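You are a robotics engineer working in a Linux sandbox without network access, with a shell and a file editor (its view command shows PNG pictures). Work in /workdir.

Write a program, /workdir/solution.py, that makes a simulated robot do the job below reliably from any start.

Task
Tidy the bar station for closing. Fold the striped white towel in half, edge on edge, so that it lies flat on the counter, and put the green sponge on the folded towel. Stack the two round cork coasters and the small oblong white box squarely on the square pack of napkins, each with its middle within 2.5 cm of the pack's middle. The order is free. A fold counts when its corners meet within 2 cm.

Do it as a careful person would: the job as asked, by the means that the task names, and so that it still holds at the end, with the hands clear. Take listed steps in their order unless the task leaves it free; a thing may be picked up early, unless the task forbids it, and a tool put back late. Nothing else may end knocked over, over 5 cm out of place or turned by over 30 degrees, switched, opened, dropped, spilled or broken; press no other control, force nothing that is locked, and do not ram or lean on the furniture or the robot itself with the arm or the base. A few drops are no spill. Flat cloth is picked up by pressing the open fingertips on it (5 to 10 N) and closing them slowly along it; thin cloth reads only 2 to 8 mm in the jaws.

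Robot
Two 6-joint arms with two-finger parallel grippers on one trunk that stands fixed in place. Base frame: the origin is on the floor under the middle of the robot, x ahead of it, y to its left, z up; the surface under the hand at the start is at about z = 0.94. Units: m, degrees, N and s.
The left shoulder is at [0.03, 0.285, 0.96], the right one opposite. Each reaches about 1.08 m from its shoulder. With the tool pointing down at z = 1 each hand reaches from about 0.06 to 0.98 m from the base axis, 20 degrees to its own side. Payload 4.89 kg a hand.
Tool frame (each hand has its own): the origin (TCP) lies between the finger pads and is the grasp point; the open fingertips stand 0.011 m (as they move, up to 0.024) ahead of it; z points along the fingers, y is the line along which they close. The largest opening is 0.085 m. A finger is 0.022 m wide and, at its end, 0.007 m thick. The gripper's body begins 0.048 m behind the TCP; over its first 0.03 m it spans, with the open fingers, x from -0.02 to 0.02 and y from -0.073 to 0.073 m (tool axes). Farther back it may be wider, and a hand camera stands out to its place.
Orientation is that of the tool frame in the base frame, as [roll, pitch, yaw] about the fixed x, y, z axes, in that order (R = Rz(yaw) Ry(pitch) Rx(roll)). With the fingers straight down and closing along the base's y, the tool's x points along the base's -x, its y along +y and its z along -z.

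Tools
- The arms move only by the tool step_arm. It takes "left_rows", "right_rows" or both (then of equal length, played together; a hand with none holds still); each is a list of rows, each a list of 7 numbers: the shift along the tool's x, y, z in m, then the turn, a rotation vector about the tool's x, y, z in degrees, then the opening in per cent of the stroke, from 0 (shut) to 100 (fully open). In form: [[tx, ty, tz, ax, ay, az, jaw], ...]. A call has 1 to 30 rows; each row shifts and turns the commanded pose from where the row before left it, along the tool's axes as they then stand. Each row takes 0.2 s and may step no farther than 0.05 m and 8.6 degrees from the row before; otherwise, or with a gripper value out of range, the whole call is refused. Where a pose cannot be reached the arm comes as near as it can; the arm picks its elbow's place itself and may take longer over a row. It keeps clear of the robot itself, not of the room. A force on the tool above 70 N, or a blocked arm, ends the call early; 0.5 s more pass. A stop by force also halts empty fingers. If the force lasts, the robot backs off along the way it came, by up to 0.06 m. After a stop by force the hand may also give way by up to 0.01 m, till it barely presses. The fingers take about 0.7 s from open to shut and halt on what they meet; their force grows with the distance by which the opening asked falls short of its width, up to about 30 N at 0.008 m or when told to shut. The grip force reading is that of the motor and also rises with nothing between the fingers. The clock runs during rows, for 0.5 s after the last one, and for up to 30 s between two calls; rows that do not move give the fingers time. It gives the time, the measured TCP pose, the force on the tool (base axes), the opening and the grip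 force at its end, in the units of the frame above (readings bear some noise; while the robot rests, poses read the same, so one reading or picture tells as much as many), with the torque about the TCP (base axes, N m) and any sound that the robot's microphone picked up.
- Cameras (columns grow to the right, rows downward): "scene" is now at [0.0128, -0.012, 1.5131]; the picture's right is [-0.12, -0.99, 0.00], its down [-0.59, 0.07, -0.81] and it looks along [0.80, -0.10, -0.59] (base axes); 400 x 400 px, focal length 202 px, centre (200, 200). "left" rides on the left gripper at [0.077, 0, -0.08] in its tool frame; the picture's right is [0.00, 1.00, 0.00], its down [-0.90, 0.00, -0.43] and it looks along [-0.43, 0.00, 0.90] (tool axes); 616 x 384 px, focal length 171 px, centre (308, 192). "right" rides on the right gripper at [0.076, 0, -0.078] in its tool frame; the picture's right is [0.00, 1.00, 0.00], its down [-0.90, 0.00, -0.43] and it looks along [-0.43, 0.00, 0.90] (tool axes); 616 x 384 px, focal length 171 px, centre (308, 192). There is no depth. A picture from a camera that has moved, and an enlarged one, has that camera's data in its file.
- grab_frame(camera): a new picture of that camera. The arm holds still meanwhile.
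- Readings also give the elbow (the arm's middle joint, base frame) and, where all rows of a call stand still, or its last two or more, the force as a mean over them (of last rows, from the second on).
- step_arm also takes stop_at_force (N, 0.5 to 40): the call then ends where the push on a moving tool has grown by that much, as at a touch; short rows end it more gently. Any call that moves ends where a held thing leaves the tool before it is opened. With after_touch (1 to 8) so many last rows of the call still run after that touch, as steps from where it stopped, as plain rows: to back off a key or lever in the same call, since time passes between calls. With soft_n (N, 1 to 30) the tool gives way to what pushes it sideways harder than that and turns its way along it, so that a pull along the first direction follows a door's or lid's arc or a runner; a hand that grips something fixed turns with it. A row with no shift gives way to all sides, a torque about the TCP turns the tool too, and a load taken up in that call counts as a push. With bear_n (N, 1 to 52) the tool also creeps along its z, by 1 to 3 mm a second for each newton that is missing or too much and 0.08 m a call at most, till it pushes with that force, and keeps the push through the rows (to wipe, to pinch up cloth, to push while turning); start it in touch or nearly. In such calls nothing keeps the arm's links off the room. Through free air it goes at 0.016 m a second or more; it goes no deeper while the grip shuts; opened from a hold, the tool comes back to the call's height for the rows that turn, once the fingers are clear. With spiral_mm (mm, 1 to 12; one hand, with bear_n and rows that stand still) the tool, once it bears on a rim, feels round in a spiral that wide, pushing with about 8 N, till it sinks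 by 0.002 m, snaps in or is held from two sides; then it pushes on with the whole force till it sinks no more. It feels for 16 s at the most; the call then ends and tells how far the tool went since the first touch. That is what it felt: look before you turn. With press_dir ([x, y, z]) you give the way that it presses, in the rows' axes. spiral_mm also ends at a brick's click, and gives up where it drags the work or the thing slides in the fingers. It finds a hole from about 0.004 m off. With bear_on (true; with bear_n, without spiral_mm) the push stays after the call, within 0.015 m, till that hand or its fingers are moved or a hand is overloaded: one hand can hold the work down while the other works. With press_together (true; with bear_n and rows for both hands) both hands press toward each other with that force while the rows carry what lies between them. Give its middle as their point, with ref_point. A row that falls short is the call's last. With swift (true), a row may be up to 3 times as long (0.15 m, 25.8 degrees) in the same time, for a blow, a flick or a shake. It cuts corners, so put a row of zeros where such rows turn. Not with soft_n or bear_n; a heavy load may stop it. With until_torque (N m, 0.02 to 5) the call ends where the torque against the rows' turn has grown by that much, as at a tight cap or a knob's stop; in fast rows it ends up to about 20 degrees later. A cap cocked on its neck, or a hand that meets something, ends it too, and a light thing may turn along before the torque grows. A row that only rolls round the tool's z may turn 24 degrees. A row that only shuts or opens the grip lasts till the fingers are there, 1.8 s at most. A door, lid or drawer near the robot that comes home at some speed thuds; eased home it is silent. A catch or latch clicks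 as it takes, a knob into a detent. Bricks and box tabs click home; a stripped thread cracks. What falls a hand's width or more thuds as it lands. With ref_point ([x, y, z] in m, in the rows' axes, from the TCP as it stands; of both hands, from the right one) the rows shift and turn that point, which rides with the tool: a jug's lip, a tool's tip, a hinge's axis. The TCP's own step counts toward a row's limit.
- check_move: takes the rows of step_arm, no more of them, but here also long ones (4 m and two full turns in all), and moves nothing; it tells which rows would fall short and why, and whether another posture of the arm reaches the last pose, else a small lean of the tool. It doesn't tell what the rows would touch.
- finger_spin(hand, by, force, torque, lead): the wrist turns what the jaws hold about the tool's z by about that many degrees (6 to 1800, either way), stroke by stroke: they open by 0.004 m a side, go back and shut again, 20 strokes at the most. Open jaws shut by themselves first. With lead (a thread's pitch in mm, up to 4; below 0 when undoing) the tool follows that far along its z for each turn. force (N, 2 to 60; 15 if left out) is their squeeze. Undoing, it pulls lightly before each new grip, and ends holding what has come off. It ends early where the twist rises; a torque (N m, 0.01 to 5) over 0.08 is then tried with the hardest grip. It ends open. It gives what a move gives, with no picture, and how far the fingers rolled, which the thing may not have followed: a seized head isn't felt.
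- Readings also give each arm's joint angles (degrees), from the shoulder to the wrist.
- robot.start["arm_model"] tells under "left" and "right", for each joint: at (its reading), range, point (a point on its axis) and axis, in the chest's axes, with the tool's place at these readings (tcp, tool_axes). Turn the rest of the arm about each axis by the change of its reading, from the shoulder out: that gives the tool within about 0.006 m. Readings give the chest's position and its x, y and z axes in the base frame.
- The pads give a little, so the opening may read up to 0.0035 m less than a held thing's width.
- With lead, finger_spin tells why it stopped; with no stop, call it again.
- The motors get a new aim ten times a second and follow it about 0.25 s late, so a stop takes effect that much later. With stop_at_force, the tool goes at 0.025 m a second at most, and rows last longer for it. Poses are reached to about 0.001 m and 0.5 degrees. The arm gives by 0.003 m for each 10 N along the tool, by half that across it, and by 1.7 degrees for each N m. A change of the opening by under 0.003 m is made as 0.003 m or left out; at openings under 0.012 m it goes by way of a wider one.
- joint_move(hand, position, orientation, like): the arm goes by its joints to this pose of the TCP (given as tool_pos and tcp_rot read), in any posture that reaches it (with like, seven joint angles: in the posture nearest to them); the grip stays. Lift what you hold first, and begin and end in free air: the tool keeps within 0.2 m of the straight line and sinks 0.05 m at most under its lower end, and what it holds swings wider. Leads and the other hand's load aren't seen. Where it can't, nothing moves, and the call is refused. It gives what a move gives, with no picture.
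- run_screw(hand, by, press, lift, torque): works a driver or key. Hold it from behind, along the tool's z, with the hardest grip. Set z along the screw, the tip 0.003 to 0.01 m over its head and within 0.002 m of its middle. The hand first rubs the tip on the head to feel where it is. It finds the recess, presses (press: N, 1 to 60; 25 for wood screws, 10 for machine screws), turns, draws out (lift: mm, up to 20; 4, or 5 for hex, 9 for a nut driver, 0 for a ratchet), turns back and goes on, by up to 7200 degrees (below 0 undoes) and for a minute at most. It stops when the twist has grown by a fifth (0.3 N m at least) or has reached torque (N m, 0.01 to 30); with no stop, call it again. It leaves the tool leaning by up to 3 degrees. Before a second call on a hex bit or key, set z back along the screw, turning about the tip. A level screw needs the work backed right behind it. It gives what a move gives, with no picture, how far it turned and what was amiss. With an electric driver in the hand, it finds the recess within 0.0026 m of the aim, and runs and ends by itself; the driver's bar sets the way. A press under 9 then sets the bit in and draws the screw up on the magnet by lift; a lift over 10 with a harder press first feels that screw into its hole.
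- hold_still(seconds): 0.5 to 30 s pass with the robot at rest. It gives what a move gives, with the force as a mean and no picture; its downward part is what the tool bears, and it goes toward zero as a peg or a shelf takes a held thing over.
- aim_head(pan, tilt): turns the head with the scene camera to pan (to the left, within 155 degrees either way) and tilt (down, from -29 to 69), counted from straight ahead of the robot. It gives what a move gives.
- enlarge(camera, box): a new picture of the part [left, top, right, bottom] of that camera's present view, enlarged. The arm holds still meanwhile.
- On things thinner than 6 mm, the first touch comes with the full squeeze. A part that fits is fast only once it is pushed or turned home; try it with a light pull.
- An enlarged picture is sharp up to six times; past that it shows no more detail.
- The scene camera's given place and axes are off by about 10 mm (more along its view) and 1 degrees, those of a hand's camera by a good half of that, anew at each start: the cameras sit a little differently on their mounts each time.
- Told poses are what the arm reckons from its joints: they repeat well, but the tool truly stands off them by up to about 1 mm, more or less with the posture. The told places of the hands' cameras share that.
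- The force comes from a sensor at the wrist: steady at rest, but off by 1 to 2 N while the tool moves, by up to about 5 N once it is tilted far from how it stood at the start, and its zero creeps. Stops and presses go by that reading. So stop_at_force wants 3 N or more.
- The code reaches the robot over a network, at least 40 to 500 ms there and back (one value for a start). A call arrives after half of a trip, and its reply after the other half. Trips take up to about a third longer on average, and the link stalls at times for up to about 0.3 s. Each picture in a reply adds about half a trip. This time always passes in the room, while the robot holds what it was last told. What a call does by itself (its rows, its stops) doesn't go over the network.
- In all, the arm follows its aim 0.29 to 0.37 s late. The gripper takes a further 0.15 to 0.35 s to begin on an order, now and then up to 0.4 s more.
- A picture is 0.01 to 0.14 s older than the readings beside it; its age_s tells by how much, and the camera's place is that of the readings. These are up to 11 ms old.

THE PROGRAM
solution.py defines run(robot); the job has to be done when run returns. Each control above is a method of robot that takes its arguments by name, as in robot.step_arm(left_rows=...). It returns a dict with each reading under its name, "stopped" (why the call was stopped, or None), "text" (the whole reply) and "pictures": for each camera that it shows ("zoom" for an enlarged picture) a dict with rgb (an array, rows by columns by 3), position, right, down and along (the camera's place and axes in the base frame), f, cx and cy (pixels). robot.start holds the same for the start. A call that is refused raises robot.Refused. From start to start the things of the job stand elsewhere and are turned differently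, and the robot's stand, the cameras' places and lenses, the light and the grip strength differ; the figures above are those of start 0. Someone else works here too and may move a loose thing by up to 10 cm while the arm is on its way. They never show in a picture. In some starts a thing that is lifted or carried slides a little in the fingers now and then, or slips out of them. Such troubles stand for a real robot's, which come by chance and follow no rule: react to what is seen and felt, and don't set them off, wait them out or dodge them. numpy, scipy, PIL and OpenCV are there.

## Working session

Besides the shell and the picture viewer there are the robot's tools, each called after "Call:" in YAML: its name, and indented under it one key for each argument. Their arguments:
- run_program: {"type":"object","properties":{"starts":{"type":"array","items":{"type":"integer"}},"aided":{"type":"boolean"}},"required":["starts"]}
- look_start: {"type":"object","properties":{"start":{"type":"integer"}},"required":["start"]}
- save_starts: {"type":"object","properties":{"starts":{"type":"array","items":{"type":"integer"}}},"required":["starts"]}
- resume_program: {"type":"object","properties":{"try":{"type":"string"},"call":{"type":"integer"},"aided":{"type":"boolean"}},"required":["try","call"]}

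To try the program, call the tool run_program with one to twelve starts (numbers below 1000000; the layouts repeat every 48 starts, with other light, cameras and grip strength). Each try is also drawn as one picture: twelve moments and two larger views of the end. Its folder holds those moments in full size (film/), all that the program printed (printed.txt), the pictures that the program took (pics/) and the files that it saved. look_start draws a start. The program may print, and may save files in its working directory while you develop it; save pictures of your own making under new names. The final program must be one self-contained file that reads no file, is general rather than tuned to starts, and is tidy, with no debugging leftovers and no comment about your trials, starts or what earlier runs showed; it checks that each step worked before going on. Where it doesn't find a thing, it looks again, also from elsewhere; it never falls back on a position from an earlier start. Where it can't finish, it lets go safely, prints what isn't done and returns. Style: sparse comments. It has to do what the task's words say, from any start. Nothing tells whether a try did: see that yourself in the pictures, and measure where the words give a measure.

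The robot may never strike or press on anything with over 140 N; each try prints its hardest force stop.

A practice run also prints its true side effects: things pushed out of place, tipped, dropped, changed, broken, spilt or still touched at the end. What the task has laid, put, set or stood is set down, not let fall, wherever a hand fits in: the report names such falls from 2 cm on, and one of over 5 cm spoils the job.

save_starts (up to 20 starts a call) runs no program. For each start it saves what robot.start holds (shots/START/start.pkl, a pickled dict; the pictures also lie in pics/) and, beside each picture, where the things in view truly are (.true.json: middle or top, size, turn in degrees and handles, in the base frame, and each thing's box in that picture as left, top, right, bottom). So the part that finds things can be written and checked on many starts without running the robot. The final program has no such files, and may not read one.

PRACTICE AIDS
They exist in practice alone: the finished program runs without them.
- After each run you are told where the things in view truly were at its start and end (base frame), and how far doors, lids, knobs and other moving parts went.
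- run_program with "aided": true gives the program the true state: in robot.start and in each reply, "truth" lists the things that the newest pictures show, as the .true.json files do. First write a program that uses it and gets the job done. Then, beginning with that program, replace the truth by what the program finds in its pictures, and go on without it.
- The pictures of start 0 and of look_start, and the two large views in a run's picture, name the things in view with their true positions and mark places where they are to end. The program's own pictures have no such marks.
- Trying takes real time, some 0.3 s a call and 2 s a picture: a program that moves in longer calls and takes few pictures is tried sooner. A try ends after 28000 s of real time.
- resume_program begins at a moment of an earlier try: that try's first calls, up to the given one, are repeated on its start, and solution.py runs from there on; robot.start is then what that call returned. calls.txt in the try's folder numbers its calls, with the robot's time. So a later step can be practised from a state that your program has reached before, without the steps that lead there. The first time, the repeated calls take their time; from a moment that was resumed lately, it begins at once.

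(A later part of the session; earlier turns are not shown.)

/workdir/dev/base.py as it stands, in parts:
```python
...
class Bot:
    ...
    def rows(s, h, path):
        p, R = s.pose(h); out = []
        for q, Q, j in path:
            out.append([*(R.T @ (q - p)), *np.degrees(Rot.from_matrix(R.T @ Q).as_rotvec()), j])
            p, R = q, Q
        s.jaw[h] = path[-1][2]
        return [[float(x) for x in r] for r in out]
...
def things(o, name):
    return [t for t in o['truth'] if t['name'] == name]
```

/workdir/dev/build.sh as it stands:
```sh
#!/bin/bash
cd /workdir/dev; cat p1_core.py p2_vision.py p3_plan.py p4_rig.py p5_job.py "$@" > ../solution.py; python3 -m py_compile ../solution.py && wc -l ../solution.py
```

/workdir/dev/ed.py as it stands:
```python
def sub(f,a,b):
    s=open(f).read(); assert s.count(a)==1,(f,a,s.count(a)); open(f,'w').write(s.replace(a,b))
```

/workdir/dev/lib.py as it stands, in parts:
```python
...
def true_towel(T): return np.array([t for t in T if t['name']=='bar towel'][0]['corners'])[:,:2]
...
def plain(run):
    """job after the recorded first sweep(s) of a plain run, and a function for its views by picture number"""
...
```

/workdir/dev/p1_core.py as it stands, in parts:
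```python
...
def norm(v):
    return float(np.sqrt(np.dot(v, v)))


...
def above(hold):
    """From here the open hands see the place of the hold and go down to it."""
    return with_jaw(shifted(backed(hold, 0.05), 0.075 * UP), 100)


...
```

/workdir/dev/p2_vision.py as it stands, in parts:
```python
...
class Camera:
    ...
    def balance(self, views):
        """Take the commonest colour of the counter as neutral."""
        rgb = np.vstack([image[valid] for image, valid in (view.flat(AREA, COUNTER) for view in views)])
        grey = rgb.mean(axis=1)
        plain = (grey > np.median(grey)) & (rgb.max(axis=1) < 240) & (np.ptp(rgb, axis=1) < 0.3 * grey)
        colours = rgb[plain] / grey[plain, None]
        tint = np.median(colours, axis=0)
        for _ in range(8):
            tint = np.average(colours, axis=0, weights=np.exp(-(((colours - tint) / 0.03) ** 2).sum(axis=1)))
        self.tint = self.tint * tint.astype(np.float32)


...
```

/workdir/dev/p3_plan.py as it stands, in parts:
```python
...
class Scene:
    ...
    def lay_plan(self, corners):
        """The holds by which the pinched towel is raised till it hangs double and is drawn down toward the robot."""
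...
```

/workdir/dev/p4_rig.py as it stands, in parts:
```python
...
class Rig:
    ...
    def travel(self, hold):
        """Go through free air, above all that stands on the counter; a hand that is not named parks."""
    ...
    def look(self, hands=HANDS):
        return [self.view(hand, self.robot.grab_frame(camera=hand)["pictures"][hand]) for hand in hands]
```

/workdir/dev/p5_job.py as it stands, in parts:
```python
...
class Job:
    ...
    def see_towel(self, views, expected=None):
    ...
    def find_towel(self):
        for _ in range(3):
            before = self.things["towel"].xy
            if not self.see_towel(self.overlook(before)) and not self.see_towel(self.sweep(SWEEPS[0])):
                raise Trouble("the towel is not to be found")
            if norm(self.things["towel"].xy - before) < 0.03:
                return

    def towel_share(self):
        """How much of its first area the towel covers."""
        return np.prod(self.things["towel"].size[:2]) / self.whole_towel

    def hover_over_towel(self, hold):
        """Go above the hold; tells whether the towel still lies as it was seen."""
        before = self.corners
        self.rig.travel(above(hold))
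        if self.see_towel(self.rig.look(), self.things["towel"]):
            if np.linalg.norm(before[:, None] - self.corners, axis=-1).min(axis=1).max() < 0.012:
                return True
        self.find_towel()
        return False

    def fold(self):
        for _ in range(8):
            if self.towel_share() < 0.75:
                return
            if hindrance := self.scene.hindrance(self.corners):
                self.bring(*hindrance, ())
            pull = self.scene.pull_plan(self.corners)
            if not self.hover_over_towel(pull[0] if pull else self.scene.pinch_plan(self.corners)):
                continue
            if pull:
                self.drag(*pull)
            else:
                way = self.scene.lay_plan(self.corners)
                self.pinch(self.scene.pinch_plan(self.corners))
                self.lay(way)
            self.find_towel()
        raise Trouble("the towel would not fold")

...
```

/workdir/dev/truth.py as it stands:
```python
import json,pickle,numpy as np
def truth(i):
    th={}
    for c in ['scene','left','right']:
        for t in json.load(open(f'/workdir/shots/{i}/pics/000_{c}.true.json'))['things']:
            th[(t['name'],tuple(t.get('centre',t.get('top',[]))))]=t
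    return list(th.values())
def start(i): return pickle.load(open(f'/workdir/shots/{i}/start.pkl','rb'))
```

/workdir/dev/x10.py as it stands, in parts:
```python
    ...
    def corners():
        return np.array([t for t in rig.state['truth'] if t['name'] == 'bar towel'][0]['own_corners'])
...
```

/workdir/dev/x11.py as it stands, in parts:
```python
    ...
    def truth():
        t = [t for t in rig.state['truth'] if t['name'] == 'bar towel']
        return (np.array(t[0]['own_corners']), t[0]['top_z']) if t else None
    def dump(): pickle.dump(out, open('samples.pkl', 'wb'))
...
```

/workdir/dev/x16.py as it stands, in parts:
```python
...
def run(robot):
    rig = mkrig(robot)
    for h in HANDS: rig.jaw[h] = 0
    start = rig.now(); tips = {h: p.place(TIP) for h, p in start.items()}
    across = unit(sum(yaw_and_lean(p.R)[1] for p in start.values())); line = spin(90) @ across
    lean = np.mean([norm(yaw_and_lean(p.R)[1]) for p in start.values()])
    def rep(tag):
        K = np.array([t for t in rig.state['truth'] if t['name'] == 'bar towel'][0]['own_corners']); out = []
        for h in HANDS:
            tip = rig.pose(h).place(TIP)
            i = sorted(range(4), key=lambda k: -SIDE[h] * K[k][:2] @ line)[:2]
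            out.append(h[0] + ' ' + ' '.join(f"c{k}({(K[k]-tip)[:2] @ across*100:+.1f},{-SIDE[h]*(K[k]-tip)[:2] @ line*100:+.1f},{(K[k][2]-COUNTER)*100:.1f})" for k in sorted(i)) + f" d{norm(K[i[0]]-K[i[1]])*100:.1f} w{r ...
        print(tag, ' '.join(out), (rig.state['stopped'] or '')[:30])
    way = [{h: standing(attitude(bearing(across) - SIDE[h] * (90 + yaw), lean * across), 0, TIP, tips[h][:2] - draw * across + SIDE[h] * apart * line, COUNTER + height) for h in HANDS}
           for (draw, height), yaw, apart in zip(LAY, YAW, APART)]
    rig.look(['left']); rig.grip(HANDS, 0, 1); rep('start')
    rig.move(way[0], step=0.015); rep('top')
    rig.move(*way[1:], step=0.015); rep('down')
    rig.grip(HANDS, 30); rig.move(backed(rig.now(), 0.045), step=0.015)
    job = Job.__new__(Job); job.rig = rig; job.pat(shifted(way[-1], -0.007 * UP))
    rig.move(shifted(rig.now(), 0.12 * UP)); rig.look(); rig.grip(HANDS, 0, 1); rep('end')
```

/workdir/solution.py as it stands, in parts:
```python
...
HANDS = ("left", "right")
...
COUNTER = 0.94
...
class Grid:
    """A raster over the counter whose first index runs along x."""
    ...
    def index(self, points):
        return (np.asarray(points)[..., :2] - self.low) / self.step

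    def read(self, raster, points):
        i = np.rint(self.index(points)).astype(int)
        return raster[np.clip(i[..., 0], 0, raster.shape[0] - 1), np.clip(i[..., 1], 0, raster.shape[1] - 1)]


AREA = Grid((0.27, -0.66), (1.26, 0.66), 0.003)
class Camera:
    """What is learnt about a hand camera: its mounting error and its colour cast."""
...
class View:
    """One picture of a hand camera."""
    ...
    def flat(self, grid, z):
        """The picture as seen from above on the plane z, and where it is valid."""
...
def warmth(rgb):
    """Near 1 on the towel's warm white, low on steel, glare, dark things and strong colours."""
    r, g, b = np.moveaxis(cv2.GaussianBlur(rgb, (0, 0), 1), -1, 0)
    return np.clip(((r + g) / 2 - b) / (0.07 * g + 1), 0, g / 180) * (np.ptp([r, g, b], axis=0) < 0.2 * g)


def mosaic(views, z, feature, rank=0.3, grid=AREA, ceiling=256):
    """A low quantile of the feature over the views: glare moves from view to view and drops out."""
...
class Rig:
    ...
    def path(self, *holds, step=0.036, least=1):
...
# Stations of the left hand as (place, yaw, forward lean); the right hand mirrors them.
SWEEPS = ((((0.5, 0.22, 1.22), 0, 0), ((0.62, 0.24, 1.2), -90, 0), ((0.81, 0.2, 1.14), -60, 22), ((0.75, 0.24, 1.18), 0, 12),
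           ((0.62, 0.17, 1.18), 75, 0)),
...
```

```bash
cd /workdir/dev; cat lib.py | head -70; ls; cat > t36.py <<'EOF'
import sys, pickle, numpy as np, cv2
sys.path.insert(0,'/workdir')
import solution as S
from solution import *
def load(d):
    views=[]; cams={}
    for v in d['views']:
        cam=cams.setdefault(tuple(v['tint']), Camera()); cam.error, cam.tint = v['error'], v['tint']
        w=View.__new__(View); w.camera=cam; w.rgb=v['rgb'].astype(np.float32); w.told=v['told']; w.focal=v['focal']; w.centre=v['centre']; w.clear=v['clear']; views.append(w)
    return views
if __name__=='__main__':
    D=pickle.load(open('/workdir/runs/070_start279/views.pkl','rb'))
    g=Grid((0.7,-0.4),(1.2,0.15),0.002); rows=[]
    for d in (D[0],D[2],D[3]):
        views=load(d); print([v.camera.tint for v in views[:2]])
        im=mosaic(views,COUNTER+0.002,warmth,0.5,g,246)[0]
        row=[np.dstack([im*255]*3)]
        for v in (views[4:6] if len(views)>2 else views):
            rgb,valid=v.flat(g,COUNTER+0.002); row+= [rgb*valid[...,None], np.dstack([warmth(rgb)*valid*255]*3)]
        rows.append(np.hstack([r[::-1,::-1] for r in row]))
    cv2.imwrite('/workdir/m1.png',np.clip(np.vstack(rows),0,255).astype(np.uint8)[...,::-1])
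EOF
python3 t36.py
```

```text
import pickle,glob,json,warnings,time
for f in ('p1_core','p2_vision','p3_plan','p4_rig','p5_job'): exec(compile(open(f'/workdir/dev/{f}.py').read(),f'/workdir/dev/{f}.py','exec'))
from truth import truth,start
np.set_printoptions(precision=4,suppress=True,linewidth=170)
TN={'coaster':'coaster','napkin pack':'pack','cocktail pick box':'box','sponge':'sponge'}
def pose_of(st,h): return Pose(np.array(st[h+'_tool_pos']),Rotation.from_euler('xyz',st[h+'_tcp_rot'],degrees=True).as_matrix())
def mkviews(s,L):
    S=start(s); arms={h:Arm(S,h) for h in HANDS}; errors={h:Camera() for h in HANDS}; V=[]
    for l in L:
        h=l['hand']; v=View(l['pic'],errors[h]); P=pose_of(l['state'],h)
        for part in gripper_parts(min(100,l['state'][h+'_grip_width']/STROKE*100)): v.hide_hull(P.place(part))
        v.hide_balls(*arms[OTHER[h]].spheres(pose_of(l['state'],OTHER[h])))
        V.append(v)
    for c in errors.values(): c.balance([v for v in V if v.camera is c])
    return V,errors
def true_things(T):
    out=[]
    for t in T:
        if t['name'] in TN:
            k=TN[t['name']]
            if k=='sponge':
                c=np.array(t['corners'])[:,:2]; e=max(c[1]-c[0],c[2]-c[1],key=norm); yaw=bearing(e)
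            else: yaw=t['yaw']+(90 if k=='box' else 0)
            out.append(Thing(k,np.array(t['centre'][:2]),yaw))
    return out
def true_towel(T): return np.array([t for t in T if t['name']=='bar towel'][0]['corners'])[:,:2]
SURV=(0,10,25,23,3,8,16,30,33,36,46,5)
def survey(s): return mkviews(s,pickle.load(open(f'/workdir/runs/010_start{s}/survey.pkl','rb')))
def calsurvey(s):
    V,cams=survey(s); T=true_things(truth(s))
    if s==23: T.append(Thing('sponge',np.array([1.03,0.385]),0))
    for c,e in zip(cams.values(),pickle.load(open(f'/workdir/dev/cal{s}.pkl','rb'))): c.error=e
    return V,T
class FakeRobot:
    def __init__(s,st): s.start=st
def runviews(run,ns=None):
    """views of a run, by call number"""
    d=glob.glob(f"/workdir/runs/{run}".rstrip("/")+("" if run.endswith("/") else "*"))[0]; P=pickle.load(open(d+'/pics.pkl','rb')); rig=Rig(FakeRobot(start(0))); out={}
    F=sorted((f for f in glob.glob(d+'/pics/*.png') if '/000_' not in f),key=lambda f:int(f.split('/')[-1].split('_')[0]))
    for l,f in zip(P,F):
        if ns and l['n'] not in ns: continue
        f=[f]
        rig.state=l['state']; out[l['n']]=rig.view(l['hand'],dict(l['pic'],rgb=cv2.imread(f[0])[...,::-1]))
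    return out
def showviews(V,cols=2,out='/workdir/m1.png',mask=True):
    ims=[]
    for v in V:
        im=v.rgb.copy()
        if mask: im[cv2.morphologyEx(v.clear,cv2.MORPH_GRADIENT,np.ones((2,2)))>0]=[255,0,0]
        ims.append(im)
    while len(ims)%cols: ims.append(ims[0]*0)
    cv2.imwrite(out,np.vstack([np.hstack(ims[k:k+cols]) for k in range(0,len(ims),cols)])[...,::-1].clip(0,255).astype('u1'))
def replay(run):
    """job after the recorded survey, and all views by call number"""
    d=glob.glob(f"/workdir/runs/{run}".rstrip("/")+("" if run.endswith("/") else "*"))[0]; P=pickle.load(open(d+'/pics.pkl','rb')); job=Job(FakeRobot(start(0))); rig=job.rig
    F=sorted((f for f in glob.glob(d+'/pics/*.png') if '/000_' not in f),key=lambda f:int(f.split('/')[-1].split('_')[0]))
    def mk(k):
        l=P[k]; rig.state=l['state']; return rig.view(l['hand'],dict(l['pic'],rgb=cv2.imread(F[k])[...,::-1]))
    pos=[0]
    def sweep(st):
        a=pos[0]; pos[0]+=2*len(st); return [mk(k) for k in range(a,pos[0])]
    job.sweep=sweep; job.survey()
    return job,{l['n']:mk(k) for k,l in enumerate(P)}
def flats(views,g,z,feature):
    ims=[]
    for v in views:
        rgb,ok=v.flat(g,z); ims.append(np.vstack([(rgb*ok[...,None])[::-1,::-1],np.dstack([feature(rgb)*200*ok]*3)[::-1,::-1]]))
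    cv2.imwrite('/workdir/m1.png',np.hstack(ims)[...,::-1].clip(0,255).astype('u1'))
def plain(run):
    """job after the recorded first sweep(s) of a plain run, and a function for its views by picture number"""
a.txt
ana10.py
ana11.py
ana9.py
base.py
build.sh
cal0.pkl
cal10.pkl
cal16.pkl
cal23.pkl
cal25.pkl
cal3.pkl
cal30.pkl
cal33.pkl
cal36.pkl
cal46.pkl
cal5.pkl
cal8.pkl
dbg.py
e1.py
e2.py
e3.py
e4.py
e5.py
e6.py
ed.py
flat.py
flat2.py
foldstat.py
holds.pkl
inj.py
inj2.py
kin.py
latstat.py
lib.py
mont.py
old
others.py
others2.py
p1_core.py
p1_old.txt
p2_old.txt
p2_vision.py
p3_plan.py
p4_rig.py
p5_job.py
rep.py
stack.pkl
stop1.py
t1.py
t10.py
t11.py
t12.py
t13.py
t14.py
t15.py
t16.py
t17.py
t18.py
t19.py
t2.py
t20.py
t21.py
t22.py
t23.py
t24.py
t25.py
t26.py
t27.py
t28.py
t29.py
t3.py
t30.py
t31.py
t32.py
t33.py
t34.py
t35.py
t4.py
t5.py
t6.py
t7.py
t8.py
t9.py
towelcases.pkl
truth.py
tw_a.pkl
tw_b.pkl
x1.py
x10.py
x11.py
x12.py
x13.py
x14.py
x15.py
x16.py
x17.py
x2.py
x3.py
x4.py
x5.py
x6.py
x7.py
x8.py
x9.py
x_base.py
[array([0.9315785, 0.9823178, 1.086004 ], dtype=float32), array([0.8494151, 1.0236554, 1.126937 ], dtype=float32)]
[array([0.9315785, 0.9823178, 1.086004 ], dtype=float32), array([0.8494151, 1.0236554, 1.126937 ], dtype=float32)]
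[array([0.9315785, 0.9823178, 1.086004 ], dtype=float32), array([0.8494151, 1.0236554, 1.126937 ], dtype=float32)]
```

View /workdir/m1.png

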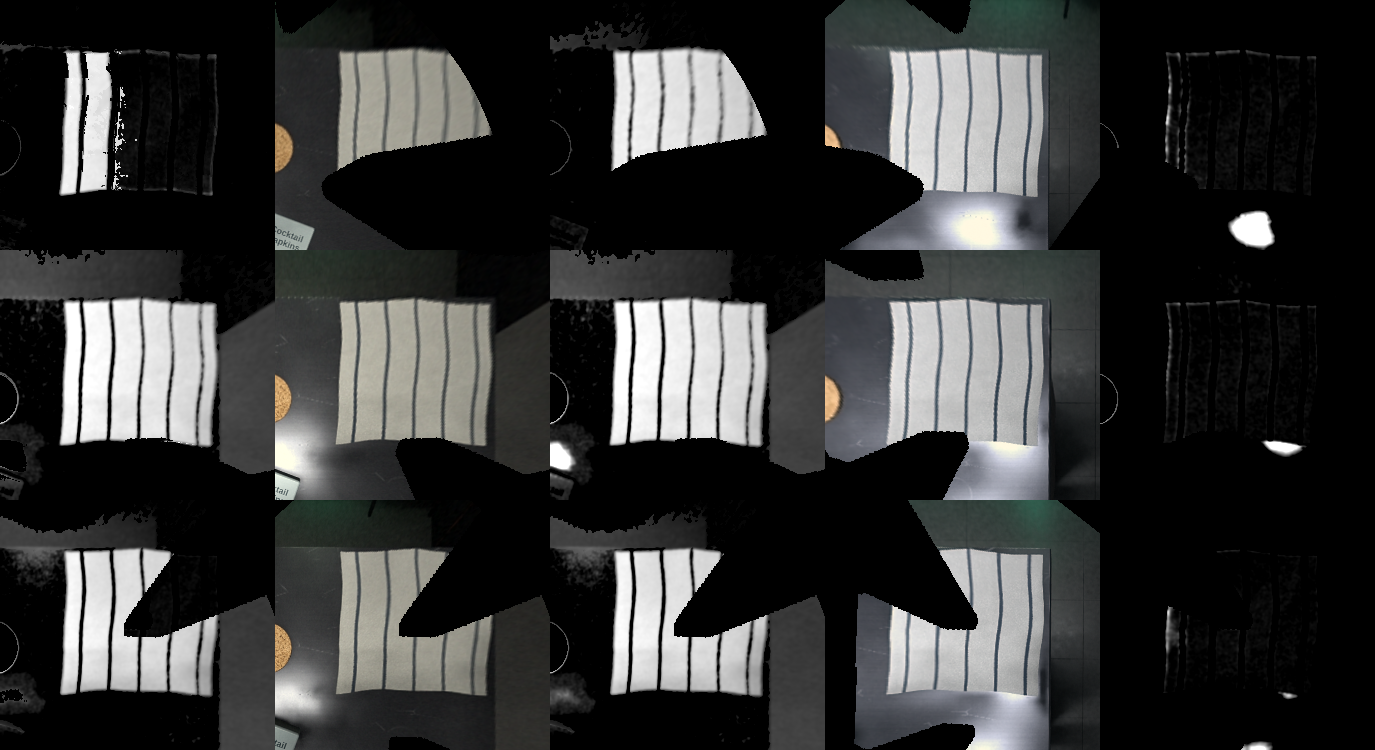

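```bash
cd /workdir/dev; sed -n '68,120p' lib.py; cat truth.py; ls -d ../runs/0[3-6]*_start* | wc -l; nproc; free -g | head -2
```

```text
    cv2.imwrite('/workdir/m1.png',np.hstack(ims)[...,::-1].clip(0,255).astype('u1'))
def plain(run):
    """job after the recorded first sweep(s) of a plain run, and a function for its views by picture number"""
    s=int(run.split('start')[-1]); S=start(s if glob.glob(f'/workdir/shots/{s}/start.pkl') else s%48); job=Job(FakeRobot(S)); rig=job.rig; mount={}
    for h in HANDS:
        P=pose_of(S,h); p=S['pictures'][h]; mount[h]=(P.R.T@(np.array(p['position'])-P.p),np.array([p[k] for k in('right','down','along')])@P.R)
    F=sorted((f for f in glob.glob(f'/workdir/runs/{run}/pics/*.png') if '/000_' not in f),key=lambda f:int(f.split('/')[-1].split('_')[0]))
    J=[(int(f.split('/')[-1].split('_')[0]),f.split('_')[-1][:-4],json.load(open(f[:-3]+'json'))) for f in F]
    def tool(h,j):
        A=np.array([j[k] for k in('right','down','along')]); R=Rotation.from_matrix(A.T@mount[h][1]); return np.array(j['position'])-R.as_matrix()@mount[h][0],R.as_euler('xyz',degrees=True)
    def mk(k,jaw=0.085):
        n,h,j=J[k]; st={}
        st[h+'_tool_pos'],st[h+'_tcp_rot']=tool(h,j); o=OTHER[h]; st[h+'_grip_width']=jaw
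        m=[x for x in J if x[1]==o and abs(x[0]-n)==1]
        st[o+'_tool_pos'],st[o+'_tcp_rot']=tool(o,m[0][2]) if m else ([0.36,SIDE[o]*0.4,1.2],[180,0,180])
        rig.state=st; return rig.view(h,dict(j,rgb=cv2.imread(F[k])[...,::-1]))
    pos=[0]
    def sweep(st):
        a=pos[0]; pos[0]+=2*len(st); return [mk(k) for k in range(a,pos[0])]
    job.sweep=sweep
    return job,mk,[x[0] for x in J]
import json,pickle,numpy as np
def truth(i):
    th={}
    for c in ['scene','left','right']:
        for t in json.load(open(f'/workdir/shots/{i}/pics/000_{c}.true.json'))['things']:
            th[(t['name'],tuple(t.get('centre',t.get('top',[]))))]=t
    return list(th.values())
def start(i): return pickle.load(open(f'/workdir/shots/{i}/start.pkl','rb'))
203
2
               total        used        free      shared  buff/cache   available
Mem:               3           0           3           0           0           3
```

```bash
cd /workdir/dev; cat > t37.py <<'EOF'
exec(open('lib.py').read())
import os,re
G=Grid(AREA.low,AREA.xy[-1,-1],0.008); out={}
for d in sorted(glob.glob('/workdir/runs/0[2-6]*_start*')):
    run=os.path.basename(d); s=int(run.split('start')[-1])
    if s in {k[1] for k in out}: continue
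    try: calls=open(d+'/calls.txt').read().split('\n')
    except OSError: continue
    if len(calls)<90 or 'SWEEPS = ((((0.5, 0.22, 1.22), 0, 0), ((0.62, 0.24, 1.2), -90, 0), ((0.81, 0.2, 1.14), -60, 22), ((0.75, 0.24, 1.18), 0, 12)' not in open(d+'/solution.py').read(): continue
    job,mk,ns=plain(run); V=[mk(k) for k in range(10)]
    T=true_towel(truth(s%48)); tm=np.zeros(G.xy.shape[:2],np.uint8); cv2.fillConvexPoly(tm,cv2.convexHull(np.rint(G.index(T))[:,::-1].astype(np.int32).copy()),1); tm=cv2.erode(tm,np.ones((5,5)))>0
    rec={}
    for h in HANDS:
        vs=[v for v in V if v.camera is job.rig.cameras[h]]; F=[v.flat(G,COUNTER) for v in vs]
        rec[h]=(np.array([f[0] for f in F]).round().astype(np.uint8),np.array([f[1] for f in F]))
    out[run,s]=(rec,tm)
print(len(out)); pickle.dump(out,open('wb.pkl','wb'))
EOF
time python3 t37.py; ls -la wb.pkl
cat > t38.py <<'EOF'
import pickle,numpy as np
np.set_printoptions(precision=3,suppress=True,linewidth=200)
D=pickle.load(open('wb.pkl','rb'))
def current(rgb):
    grey=rgb.mean(1); plain=(grey>np.median(grey))&(rgb.max(1)<240)&(np.ptp(rgb,axis=1)<0.3*grey); c=rgb[plain]/grey[plain,None]; t=np.median(c,0)
    for _ in range(8): t=np.average(c,axis=0,weights=np.exp(-(((c-t)/0.03)**2).sum(1)))
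    return t
def warm(c): return ((c[...,0]+c[...,1])/2-c[...,2])/c[...,1]
def evaluate(est,show=8):
    R=[]
    for (run,s),(rec,tm) in D.items():
        for h,(im,ok) in rec.items():
            im=im.astype(np.float32); t=est(im[ok]); tw=im[ok&tm]; 
            if len(tw)<100: continue
            tw=tw[tw.mean(1)>np.quantile(tw.mean(1),0.3)]; 
            if np.median(tw.max(1))>245: continue
            c=np.median(tw/tw.mean(1,keepdims=True),0)/t
            R.append((warm(c),np.ptp(c)/c[1],run,h,len(tw)/ok.sum(),t))
    R.sort(key=lambda r:r[0]); w=np.array([r[0] for r in R])
    print(len(R),'quantiles',np.quantile(w,[0,.01,.03,.1,.5,.9,.99,1]))
    for r in R[:show]+R[-3:]: print('  %.3f %.3f'%r[:2],r[2],r[3],'%.2f'%r[4],r[5])
if __name__=='__main__': evaluate(current,14)
EOF
python3 t38.py
```

```text
161
-rw-r--r-- 1 agent agent 135098126 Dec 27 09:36 wb.pkl
320 quantiles [0.002 0.064 0.068 0.073 0.081 0.087 0.092 0.095]
  0.002 0.002 069_start279 right 0.09 [0.85  1.024 1.127]
  0.063 0.067 031_start71 left 0.06 [1.057 0.972 0.97 ]
  0.064 0.065 049_start265 right 0.09 [1.083 0.961 0.955]
  0.064 0.066 040_start226 left 0.04 [1.117 0.94  0.943]
  0.065 0.066 039_start217 left 0.04 [1.068 0.966 0.966]
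  0.065 0.066 049_start274 left 0.04 [1.047 0.964 0.989]
  0.067 0.068 049_start265 left 0.04 [1.059 0.966 0.975]
  0.068 0.069 031_start71 right 0.07 [1.06  0.974 0.966]
  0.068 0.068 049_start274 right 0.09 [1.023 0.967 1.01 ]
  0.068 0.070 034_start96 left 0.04 [1.069 0.99  0.941]
  0.068 0.068 034_start56 right 0.04 [1.048 0.969 0.983]
  0.069 0.071 031_start92 right 0.09 [1.046 0.962 0.992]
  0.069 0.069 040_start226 right 0.09 [1.048 0.964 0.988]
  0.069 0.069 069_start277 right 0.04 [1.046 0.971 0.983]
  0.093 0.098 049_start268 right 0.04 [0.946 0.978 1.076]
  0.093 0.099 046_start243 left 0.07 [0.975 0.98  1.045]
  0.095 0.099 026_start43 right 0.04 [0.95  0.952 1.097]
real	0m30.833s
user	0m22.278s
sys	0m1.698s
```

```bash
cd /workdir/dev; cat > t39.py <<'EOF'
from t38 import *
def mk(lim):
    def est(rgb):
        grey=rgb.mean(1); plain=(grey>np.median(grey))&(rgb.max(1)<240)&(np.ptp(rgb,axis=1)<lim*grey); c=rgb[plain]/grey[plain,None]; t=np.median(c,0)
        for _ in range(8): t=np.average(c,axis=0,weights=np.exp(-(((c-t)/0.03)**2).sum(1)))
        return t
    return est
for lim in (0.45,0.6,9):
    print('lim',lim); evaluate(mk(lim),4)
T=np.array([mk(0.6)(im.astype(np.float32)[ok]) for (rec,tm) in D.values() for im,ok in rec.values()]); print(np.sort(np.ptp(T,axis=1))[-12:])
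T0=np.array([current(im.astype(np.float32)[ok]) for (rec,tm) in D.values() for im,ok in rec.values()]); print(np.sort(np.abs(T-T0).max(1))[-12:])
EOF
python3 t39.py
```

```text
lim 0.45
320 quantiles [0.063 0.065 0.069 0.073 0.081 0.087 0.093 0.095]
  0.063 0.067 031_start71 left 0.06 [1.057 0.972 0.97 ]
  0.064 0.065 049_start265 right 0.09 [1.083 0.961 0.955]
  0.064 0.066 040_start226 left 0.04 [1.117 0.94  0.943]
  0.065 0.066 039_start217 left 0.04 [1.068 0.966 0.966]
  0.093 0.099 046_start243 left 0.07 [0.975 0.98  1.045]
  0.095 0.108 069_start279 right 0.09 [0.807 0.998 1.194]
  0.095 0.099 026_start43 right 0.04 [0.95  0.952 1.097]
lim 0.6
320 quantiles [0.013 0.064 0.068 0.073 0.081 0.087 0.092 0.095]
  0.013 0.015 041_start215 right 0.07 [0.981 0.988 1.031]
  0.063 0.067 031_start71 left 0.06 [1.057 0.972 0.97 ]
  0.064 0.065 049_start265 right 0.09 [1.083 0.961 0.955]
  0.064 0.066 040_start226 left 0.04 [1.117 0.94  0.943]
  0.093 0.099 046_start243 left 0.07 [0.975 0.98  1.045]
  0.095 0.108 069_start279 right 0.09 [0.807 0.998 1.194]
  0.095 0.099 026_start43 right 0.04 [0.95  0.952 1.097]
lim 9
320 quantiles [0.011 0.064 0.068 0.073 0.081 0.087 0.092 0.095]
  0.011 0.013 041_start215 right 0.07 [0.982 0.988 1.03 ]
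  0.063 0.067 031_start71 left 0.06 [1.057 0.972 0.97 ]
  0.064 0.065 049_start265 right 0.09 [1.083 0.961 0.955]
  0.064 0.066 040_start226 left 0.04 [1.117 0.94  0.943]
  0.093 0.099 046_start243 left 0.07 [0.975 0.98  1.045]
  0.095 0.108 069_start279 right 0.09 [0.807 0.998 1.194]
  0.095 0.099 026_start43 right 0.04 [0.95  0.952 1.097]
[0.17  0.174 0.175 0.177 0.178 0.183 0.189 0.199 0.2   0.203 0.206 0.387]
[0.    0.    0.    0.    0.    0.    0.    0.    0.    0.    0.049 0.067]
```

```bash
cd /workdir/dev; cat > t39.py <<'EOF'
from t38 import *
import t38
def mk(lim,q):
    def est(rgb):
        grey=rgb.mean(1); plain=(grey>np.median(grey))&(rgb.max(1)<240)&(np.ptp(rgb,axis=1)<lim*grey); c=rgb[plain]/grey[plain,None]
        t=np.median(c[c[:,2]>=np.quantile(c[:,2],q)],0)
        for _ in range(8): t=np.average(c,axis=0,weights=np.exp(-(((c-t)/0.03)**2).sum(1)))
        return t
    return est
E=[('cur',current),('.45/0',mk(.45,0)),('.6/.5',mk(.6,.5)),('9/.5',mk(9,.5)),('9/.35',mk(9,.35)),('9/.7',mk(9,.7))]
for n,e in E[2:]:
    print(n); evaluate(e,3)
rng=np.random.default_rng(0)
for (rec,tm) in D.values():
    for h in rec:
        g=np.exp(rng.normal(0,0.08,3)); rec[h]=(np.clip(rec[h][0]*g,0,255).round().astype(np.uint8),rec[h][1])
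print('--- with extra casts')
for n,e in E:
    print(n); evaluate(e,3)
EOF
python3 t39.py 2>&1 | grep -v Warn
```

```text
  return _methods._mean(a, axis=axis, dtype=dtype,
  ret = um.true_divide(
.6/.5
320 quantiles [0.063 0.065 0.069 0.073 0.081 0.087 0.093 0.095]
  0.063 0.067 031_start71 left 0.06 [1.057 0.972 0.97 ]
  0.064 0.065 049_start265 right 0.09 [1.083 0.961 0.955]
  0.064 0.066 040_start226 left 0.04 [1.117 0.94  0.943]
  0.093 0.099 049_start268 right 0.04 [0.946 0.978 1.076]
  0.095 0.108 069_start279 right 0.09 [0.807 0.998 1.194]
  0.095 0.099 026_start43 right 0.04 [0.95  0.952 1.097]
9/.5
320 quantiles [0.063 0.065 0.069 0.073 0.081 0.087 0.093 0.095]
  0.063 0.067 031_start71 left 0.06 [1.057 0.972 0.97 ]
  0.064 0.065 049_start265 right 0.09 [1.083 0.961 0.955]
  0.064 0.066 040_start226 left 0.04 [1.117 0.94  0.943]
  0.093 0.099 049_start268 right 0.04 [0.946 0.978 1.076]
  0.095 0.108 069_start279 right 0.09 [0.807 0.998 1.194]
  0.095 0.099 026_start43 right 0.04 [0.95  0.952 1.097]
9/.35
320 quantiles [0.063 0.065 0.069 0.073 0.081 0.087 0.093 0.095]
  0.063 0.067 031_start71 left 0.06 [1.057 0.972 0.97 ]
  0.064 0.065 049_start265 right 0.09 [1.083 0.961 0.955]
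  0.064 0.066 040_start226 left 0.04 [1.117 0.94  0.943]
  0.093 0.098 049_start268 right 0.04 [0.946 0.978 1.076]
  0.095 0.108 069_start279 right 0.09 [0.807 0.998 1.194]
  0.095 0.099 026_start43 right 0.04 [0.95  0.952 1.097]
9/.7
320 quantiles [0.063 0.065 0.069 0.073 0.081 0.087 0.094 0.11 ]
  0.063 0.067 031_start71 left 0.06 [1.057 0.972 0.97 ]
  0.064 0.065 049_start265 right 0.09 [1.083 0.961 0.955]
  0.064 0.066 040_start226 left 0.04 [1.117 0.94  0.943]
  0.095 0.108 069_start279 right 0.09 [0.807 0.998 1.194]
  0.095 0.099 026_start43 right 0.04 [0.95  0.952 1.097]
  0.110 0.112 030_start35 right 0.05 [1.006 0.957 1.037]
--- with extra casts
cur
Traceback (most recent call last):
  File "/workdir/dev/t39.py", line 19, in <module>
    print(n); evaluate(e,3)
              ~~~~~~~~^^^^^
  File "/workdir/dev/t38.py", line 13, in evaluate
    im=im.astype(np.float32); t=est(im[ok]); tw=im[ok&tm];
                                ~~~^^^^^^^^
  File "/workdir/dev/t38.py", line 6, in current
    for _ in range(8): t=np.average(c,axis=0,weights=np.exp(-(((c-t)/0.03)**2).sum(1)))
                         ~~~~~~~~~~^^^^^^^^^^^^^^^^^^^^^^^^^^^^^^^^^^^^^^^^^^^^^^^^^^^^
ZeroDivisionError: Weights sum to zero, can't be normalized
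```

```bash
cd /workdir/dev; sed -i 's/^for n,e in E:$/for n,e in E[2:]:/; s/^for n,e in E\[2:\]:\n    print(n); evaluate(e,3)\nrng//' t39.py; python3 t39.py 2>&1 | sed -n '/extra/,$p'
```

```text
--- with extra casts
.6/.5
315 quantiles [0.062 0.066 0.069 0.073 0.081 0.087 0.093 0.096]
  0.062 0.066 031_start71 left 0.06 [1.052 1.029 0.919]
  0.063 0.066 040_start226 left 0.04 [1.216 1.018 0.766]
  0.063 0.064 049_start265 right 0.09 [1.158 0.891 0.951]
  0.095 0.109 069_start279 right 0.09 [0.773 1.035 1.192]
  0.095 0.100 049_start268 right 0.04 [0.915 1.047 1.038]
  0.096 0.099 026_start43 right 0.04 [0.878 0.953 1.169]
9/.5
315 quantiles [0.062 0.066 0.069 0.073 0.081 0.087 0.093 0.096]
  0.062 0.066 031_start71 left 0.06 [1.052 1.029 0.919]
  0.063 0.066 040_start226 left 0.04 [1.216 1.018 0.766]
  0.063 0.064 049_start265 right 0.09 [1.158 0.891 0.951]
  0.095 0.109 069_start279 right 0.09 [0.773 1.035 1.192]
  0.095 0.100 049_start268 right 0.04 [0.915 1.047 1.038]
  0.096 0.099 026_start43 right 0.04 [0.878 0.953 1.169]
9/.35
315 quantiles [0.062 0.066 0.069 0.073 0.081 0.087 0.093 0.096]
  0.062 0.066 031_start71 left 0.06 [1.052 1.029 0.919]
  0.063 0.066 040_start226 left 0.04 [1.216 1.018 0.766]
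  0.063 0.064 049_start265 right 0.09 [1.158 0.891 0.951]
  0.095 0.100 049_start268 right 0.04 [0.916 1.047 1.037]
  0.095 0.109 069_start279 right 0.09 [0.773 1.035 1.192]
  0.096 0.099 026_start43 right 0.04 [0.878 0.953 1.169]
9/.7
315 quantiles [0.062 0.066 0.069 0.073 0.081 0.087 0.095 0.119]
  0.062 0.066 031_start71 left 0.06 [1.052 1.029 0.919]
  0.063 0.066 040_start226 left 0.04 [1.216 1.018 0.766]
  0.063 0.064 049_start265 right 0.09 [1.158 0.891 0.951]
  0.096 0.101 049_start268 right 0.04 [0.915 1.047 1.038]
  0.096 0.099 026_start43 right 0.04 [0.878 0.953 1.169]
  0.119 0.122 030_start35 right 0.05 [1.143 0.861 0.996]
```

```bash
cd /workdir/dev; python3 - <<'EOF'
from ed import sub
sub('p2_vision.py','''        """Take the commonest colour of the counter as neutral."""''','''        """Take the commonest colour of the counter as neutral; it is sought from the cool side, away from the towel's."""''')
sub('p2_vision.py','''        plain = (grey > np.median(grey)) & (rgb.max(axis=1) < 240) & (np.ptp(rgb, axis=1) < 0.3 * grey)
        colours = rgb[plain] / grey[plain, None]
        tint = np.median(colours, axis=0)
''','''        lit = (grey > np.median(grey)) & (rgb.max(axis=1) < 240)
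        colours = rgb[lit] / grey[lit, None]
        tint = np.median(colours[colours[:, 2] >= np.quantile(colours[:, 2], 0.4)], axis=0)
''')
sub('p5_job.py','''        before = self.corners
        self.rig.travel(above(hold))
        if self.see_towel(self.rig.look(), self.things["towel"]):
            if np.linalg.norm(before[:, None] - self.corners, axis=-1).min(axis=1).max() < 0.012:
                return True
        self.find_towel()
        return False
''','''        before = self.corners
        self.rig.travel(above(hold))
        if self.see_towel(self.rig.look(), self.things["towel"]) and self.towel_lies_at(before):
            return True
        self.find_towel()
        if self.towel_lies_at(before):
            self.rig.travel(above(hold))
        return self.towel_lies_at(before)
''')
sub('p5_job.py','''    def hover_over_towel(self, hold):''','''    def towel_lies_at(self, corners):
        return np.linalg.norm(corners[:, None] - self.corners, axis=-1).min(axis=1).max() < 0.012

    def hover_over_towel(self, hold):''')
sub('p5_job.py','''                way = self.scene.lay_plan(self.corners)
''','''                self.whole_towel *= max(self.towel_share(), 1)
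                way = self.scene.lay_plan(self.corners)
''')
EOF
sed -n 16,36p ../runs/069_start285/calls.txt | tr '\n' ';'; sed -i 's/^YAW = .*/YAW = (0,) * 5; APART = (0,) * 5/; s/zip(LAY, YAW, APART)/zip([l[:2] for l in LAY[1:]], YAW, APART)/' x16.py; ./build.sh x_base.py x16.py
```

```text
16 40.7 s step_arm;17 41.0 s grab_frame;18 41.4 s grab_frame;19 44.2 s step_arm;20 46.5 s step_arm;21 48.9 s step_arm;22 50.4 s step_arm;23 59.3 s step_arm;24 61.2 s step_arm;25 64.4 s step_arm;26 66.1 s step_arm;27 70.4 s step_arm;28 72.6 s step_arm;29 74.5 s step_arm;30 76.8 s step_arm;31 79.7 s step_arm;32 83.3 s step_arm;33 86.0 s step_arm;34 86.3 s grab_frame;35 86.7 s grab_frame;36 93.6 s step_arm;1563 ../solution.py
```

Call:
resume_program:
  try: "069_start285"
  call: 25
  aided: true

```text
start 285: the program ran to its end; ended at 89 s after 13 calls; force stops 0; side effects: none; picture: runs/071_start285/film.png
truly, at the start (base frame, m): bar towel middle [0.544, 0.231, 0.941], its own corners [[0.69, 0.073, 0.941], [0.692, 0.375, 0.941], [0.408, 0.383, 0.941], [0.406, 0.082, 0.943]], 100% lying open; coaster middle [0.543, 0.002, 0.943], turned 48.0 degrees; napkin pack middle [0.833, 0.12, 0.96], turned -108.0 degrees; coaster middle [0.462, -0.146, 0.943], turned -71.0 degrees; cocktail pick box middle [0.935, 0.22, 0.955], turned 90.0 degrees; sponge middle [1.015, 0.115, 0.956]; rinser plate middle [0.695, -0.288, 0.963], slid to -0.0 (shut 0.0, open 0.006)
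truly, at the end (base frame, m): bar towel middle [0.504, 0.233, 0.942], its own corners [[0.572, 0.076, 0.943], [0.574, 0.378, 0.943], [0.573, 0.382, 0.941], [0.565, 0.08, 0.941]], 51% lying open; coaster middle [0.543, 0.002, 0.943], turned 48.0 degrees; napkin pack middle [0.833, 0.12, 0.96], turned -108.0 degrees; coaster middle [0.462, -0.146, 0.943], turned -71.0 degrees; cocktail pick box middle [0.935, 0.22, 0.955], turned 90.0 degrees; sponge middle [1.015, 0.115, 0.956]
truly, parts that move: rinser plate slides from 0 (shut) to 6 (open) mm: -0 at the start, -0 to -0 on the way, -0 at the end
start l c1(+0.4,-1.9,2.8) c2(-0.8,-2.6,2.3) d1.5 w2.8 r c0(+0.6,-2.6,2.4) c3(-0.9,-2.2,2.6) d1.6 w2.8 
top l c1(+0.2,-2.0,2.8) c2(-0.9,-2.6,2.3) d1.3 w2.8 r c0(+0.6,-2.6,2.4) c3(-0.6,-2.1,2.6) d1.3 w2.8 
down l c1(+11.5,-2.3,0.3) c2(+11.5,-2.7,0.1) d0.4 w2.8 r c0(+12.3,-2.7,0.3) c3(+11.6,-2.3,0.1) d0.8 w2.8 
end l c1(+11.7,-7.9,0.3) c2(+11.6,-8.3,0.1) d0.5 w0.0 r c0(+12.2,-8.1,0.3) c3(+11.5,-7.7,0.1) d0.8 w0.0
```

Call:
resume_program:
  try: "069_start286"
  call: 25
  aided: true

```text
start 286: the program ran to its end; ended at 97 s after 13 calls; force stops 0; side effects: none; picture: runs/072_start286/film.png
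truly, at the start (base frame, m): bar towel middle [0.594, 0.231, 0.941], its own corners [[0.74, 0.073, 0.941], [0.742, 0.375, 0.941], [0.458, 0.383, 0.941], [0.456, 0.082, 0.943]], 100% lying open; coaster middle [0.541, 0.001, 0.943], turned -58.0 degrees; napkin pack middle [0.953, 0.015, 0.96], turned -27.0 degrees; coaster middle [0.533, -0.159, 0.943], turned 2.0 degrees; cocktail pick box middle [1.09, 0.225, 0.955], turned 90.0 degrees; sponge middle [0.819, 0.294, 0.956]
truly, at the end (base frame, m): bar towel middle [0.561, 0.235, 0.942], its own corners [[0.624, 0.075, 0.942], [0.632, 0.376, 0.943], [0.631, 0.388, 0.941], [0.634, 0.087, 0.941]], 55% lying open; coaster middle [0.541, 0.001, 0.943], turned -58.0 degrees; napkin pack middle [0.953, 0.015, 0.96], turned -27.0 degrees; coaster middle [0.533, -0.159, 0.943], turned 2.0 degrees; cocktail pick box middle [1.09, 0.225, 0.955], turned 90.0 degrees; sponge middle [0.819, 0.294, 0.956]
truly, parts that move: rinser plate slides from 0 (shut) to 6 (open) mm: -0 at the start, -0 to -0 on the way, -0 at the end
start l c1(+0.5,-2.3,2.6) c2(+0.3,-3.4,2.4) d1.1 w2.7 r c0(+0.1,-2.6,2.1) c3(-1.1,-1.3,0.9) d2.1 w2.7 
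top l c1(+0.4,-2.3,2.6) c2(+0.3,-3.4,2.4) d1.1 w2.7 r c0(+0.1,-2.7,2.1) c3(-1.0,-1.3,0.9) d2.1 w2.7 
down l c1(+12.1,-2.3,0.3) c2(+11.9,-3.5,0.1) d1.2 w2.7 r c0(+12.3,-2.7,0.2) c3(+13.3,-1.5,0.1) d1.6 w2.7 
end l c1(+12.2,-7.8,0.3) c2(+12.1,-9.0,0.1) d1.2 w0.0 r c0(+12.3,-8.2,0.2) c3(+13.3,-7.0,0.1) d1.6 w0.0
```

```bash
cd /workdir/dev; sed -i 's/^YAW = .*/YAW = (0,) * 5; APART = (0.004, 0.004, 0.004, 0.003, 0.002)/' x16.py; ./build.sh x_base.py x16.py
```

```text
1563 ../solution.py
```

Call:
resume_program:
  try: "069_start285"
  call: 25
  aided: true

```text
start 285: the program ran to its end; ended at 89 s after 13 calls; force stops 0; side effects: none; picture: runs/073_start285/film.png
truly, at the start (base frame, m): bar towel middle [0.544, 0.231, 0.941], its own corners [[0.69, 0.073, 0.941], [0.692, 0.375, 0.941], [0.408, 0.383, 0.941], [0.406, 0.082, 0.943]], 100% lying open; coaster middle [0.543, 0.002, 0.943], turned 48.0 degrees; napkin pack middle [0.833, 0.12, 0.96], turned -108.0 degrees; coaster middle [0.462, -0.146, 0.943], turned -71.0 degrees; cocktail pick box middle [0.935, 0.22, 0.955], turned 90.0 degrees; sponge middle [1.015, 0.115, 0.956]; rinser plate middle [0.695, -0.288, 0.963], slid to -0.0 (shut 0.0, open 0.006)
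truly, at the end (base frame, m): bar towel middle [0.5, 0.231, 0.943], its own corners [[0.57, 0.077, 0.943], [0.565, 0.375, 0.943], [0.569, 0.381, 0.941], [0.566, 0.079, 0.941]], 50% lying open; coaster middle [0.543, 0.002, 0.943], turned 48.0 degrees; napkin pack middle [0.833, 0.12, 0.96], turned -108.0 degrees; coaster middle [0.462, -0.146, 0.943], turned -71.0 degrees; cocktail pick box middle [0.935, 0.22, 0.955], turned 90.0 degrees; sponge middle [1.015, 0.115, 0.956]
truly, parts that move: rinser plate slides from 0 (shut) to 6 (open) mm: -0 at the start, -0 to -0 on the way, -0 at the end
start l c1(+0.4,-1.9,2.8) c2(-0.8,-2.6,2.3) d1.5 w2.8 r c0(+0.6,-2.6,2.4) c3(-0.9,-2.2,2.6) d1.6 w2.8 
top l c1(+1.2,-1.3,2.7) c2(-0.7,-2.2,2.4) d2.1 w2.8 r c0(+1.2,-2.4,2.6) c3(+0.8,-1.7,2.5) d0.8 w2.8 
down l c1(+10.6,-1.7,0.3) c2(+11.2,-2.4,0.1) d0.9 w2.8 r c0(+11.9,-2.1,0.3) c3(+11.6,-1.9,0.1) d0.4 w2.8 
end l c1(+10.8,-7.4,0.3) c2(+11.2,-8.0,0.1) d0.7 w0.0 r c0(+12.0,-7.8,0.3) c3(+11.6,-7.6,0.1) d0.5 w0.0
```

Call:
resume_program:
  try: "069_start286"
  call: 25
  aided: true

```text
start 286: the program ran to its end; ended at 97 s after 13 calls; force stops 0; side effects: none; picture: runs/074_start286/film.png
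truly, at the start (base frame, m): bar towel middle [0.594, 0.231, 0.941], its own corners [[0.74, 0.073, 0.941], [0.742, 0.375, 0.941], [0.458, 0.383, 0.941], [0.456, 0.082, 0.943]], 100% lying open; coaster middle [0.541, 0.001, 0.943], turned -58.0 degrees; napkin pack middle [0.953, 0.015, 0.96], turned -27.0 degrees; coaster middle [0.533, -0.159, 0.943], turned 2.0 degrees; cocktail pick box middle [1.09, 0.225, 0.955], turned 90.0 degrees; sponge middle [0.819, 0.294, 0.956]
truly, at the end (base frame, m): bar towel middle [0.561, 0.233, 0.942], its own corners [[0.624, 0.072, 0.942], [0.631, 0.374, 0.943], [0.629, 0.388, 0.941], [0.634, 0.086, 0.941]], 55% lying open; coaster middle [0.541, 0.001, 0.943], turned -58.0 degrees; napkin pack middle [0.953, 0.015, 0.96], turned -27.0 degrees; coaster middle [0.533, -0.159, 0.943], turned 2.0 degrees; cocktail pick box middle [1.09, 0.225, 0.955], turned 90.0 degrees; sponge middle [0.819, 0.294, 0.956]
truly, parts that move: rinser plate slides from 0 (shut) to 6 (open) mm: -0 at the start, -0 to -0 on the way, -0 at the end
start l c1(+0.5,-2.3,2.6) c2(+0.3,-3.4,2.4) d1.1 w2.7 r c0(+0.1,-2.6,2.1) c3(-1.1,-1.3,0.9) d2.1 w2.7 
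top l c1(+0.7,-1.9,2.5) c2(+0.2,-3.2,2.4) d1.4 w2.7 r c0(+0.2,-2.4,2.3) c3(-0.9,-0.8,1.1) d2.3 w2.7 
down l c1(+12.0,-2.0,0.3) c2(+11.9,-3.4,0.1) d1.4 w2.7 r c0(+12.2,-2.6,0.1) c3(+13.1,-1.1,0.1) d1.7 w2.7 
end l c1(+12.0,-7.4,0.3) c2(+11.8,-8.8,0.1) d1.4 w0.0 r c0(+12.3,-8.3,0.2) c3(+13.2,-6.8,0.1) d1.7 w0.0
```

Call:
resume_program:
  try: "049_start273"
  call: 25
  aided: true

```text
start 273: the program ran to its end; ended at 81 s after 13 calls; force stops 0; side effects: none; picture: runs/075_start273/film.png
truly, at the start (base frame, m): bar towel middle [0.594, 0.181, 0.941], its own corners [[0.74, 0.023, 0.941], [0.742, 0.325, 0.941], [0.458, 0.333, 0.941], [0.456, 0.032, 0.943]], 100% lying open; coaster middle [0.724, -0.037, 0.943], turned 93.0 degrees; napkin pack middle [0.751, -0.168, 0.96], turned 177.0 degrees; coaster middle [0.562, -0.345, 0.943], turned -102.0 degrees; cocktail pick box middle [0.921, -0.104, 0.955], turned 90.0 degrees; sponge middle [1.081, 0.215, 0.956]; rinser plate middle [0.745, -0.338, 0.963], slid to -0.0 (shut 0.0, open 0.006); ice block middle [0.69, -0.558, 1.01], turned 85.0 degrees
truly, at the end (base frame, m): bar towel middle [0.558, 0.186, 0.942], its own corners [[0.623, 0.027, 0.942], [0.624, 0.328, 0.943], [0.627, 0.34, 0.941], [0.633, 0.038, 0.941]], 55% lying open; coaster middle [0.724, -0.037, 0.943], turned 93.0 degrees; napkin pack middle [0.751, -0.168, 0.96], turned 177.0 degrees; coaster middle [0.562, -0.345, 0.943], turned -102.0 degrees; cocktail pick box middle [0.921, -0.104, 0.955], turned 90.0 degrees; sponge middle [1.081, 0.215, 0.956]
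truly, parts that move: rinser plate slides from 0 (shut) to 6 (open) mm: -0 at the start, -0 to -0 on the way, -0 at the end
start l c1(+0.2,-2.0,2.9) c2(-2.5,-3.0,2.3) d2.9 w2.4 r c0(+0.1,-2.7,2.3) c3(-1.8,-1.5,1.1) d2.5 w2.0 
top l c1(+0.9,-1.7,2.7) c2(+0.0,-2.8,2.2) d1.5 w2.4 r c0(+0.1,-2.3,2.3) c3(-1.4,-1.1,1.0) d2.4 w2.0 
down l c1(+11.5,-2.0,0.3) c2(+11.8,-3.2,0.1) d1.3 w2.4 r c0(+12.2,-2.4,0.2) c3(+13.0,-1.3,0.1) d1.4 w2.0 
end l c1(+11.4,-7.6,0.3) c2(+11.6,-8.8,0.1) d1.3 w0.0 r c0(+12.2,-7.8,0.2) c3(+13.2,-6.7,0.1) d1.5 w0.0
```

Call:
resume_program:
  try: "042_start228"
  call: 25
  aided: true

```text
start 228: the program ran to its end; ended at 84 s after 13 calls; force stops 0; side effects: none; picture: runs/076_start228/film.png
truly, at the start (base frame, m): bar towel middle [0.544, 0.231, 0.941], its own corners [[0.69, 0.073, 0.941], [0.692, 0.375, 0.941], [0.408, 0.383, 0.941], [0.406, 0.082, 0.943]], 100% lying open; mixing counter top [0.76, -0.6, 0.94], turned 90.0 degrees; coaster middle [0.554, -0.171, 0.943], turned 112.0 degrees; napkin pack middle [0.902, -0.09, 0.96], turned 157.0 degrees; coaster middle [0.439, -0.34, 0.943], turned -177.0 degrees; cocktail pick box middle [0.881, 0.103, 0.955], turned 90.0 degrees; sponge middle [0.956, 0.255, 0.956]; rinser plate middle [0.695, -0.288, 0.963], slid to -0.0 (shut 0.0, open 0.006); ice block middle [0.64, -0.508, 1.01], turned 85.0 degrees; small shaker tin middle [0.775, -0.525, 1.183], turned 90.0 degrees; shaker tin middle [0.775, -0.525, 1.05], turned 90.0 degrees; cutting board middle [0.579, -0.584, 0.96], turned 92.0 degrees
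truly, at the end (base frame, m): bar towel middle [0.502, 0.227, 0.942], its own corners [[0.565, 0.068, 0.943], [0.58, 0.37, 0.943], [0.575, 0.372, 0.941], [0.558, 0.071, 0.941]], 49% lying open; coaster middle [0.554, -0.171, 0.943], turned 112.0 degrees; napkin pack middle [0.902, -0.09, 0.96], turned 157.0 degrees; coaster middle [0.439, -0.34, 0.943], turned -177.0 degrees; cocktail pick box middle [0.881, 0.103, 0.955], turned 90.0 degrees; sponge middle [0.956, 0.255, 0.956]
truly, parts that move: rinser plate slides from 0 (shut) to 6 (open) mm: -0 at the start, -0 to -0 on the way, -0 at the end
start l c1(+0.3,-2.0,2.3) c2(-3.0,-2.2,3.0) d3.4 w2.1 r c0(+1.3,-2.7,2.3) c3(+0.5,-1.9,2.5) d1.1 w2.3 
top l c1(+0.4,-1.7,2.5) c2(-1.8,-1.8,2.6) d2.2 w2.1 r c0(+0.9,-2.5,2.5) c3(+0.4,-1.9,2.6) d0.8 w2.3 
down l c1(+12.0,-1.8,0.3) c2(+11.4,-1.8,0.1) d0.6 w2.1 r c0(+12.0,-2.5,0.3) c3(+11.3,-2.4,0.1) d0.7 w2.3 
end l c1(+12.1,-6.8,0.3) c2(+11.6,-7.0,0.1) d0.6 w0.0 r c0(+11.7,-8.7,0.3) c3(+11.0,-8.4,0.1) d0.8 w0.0
```

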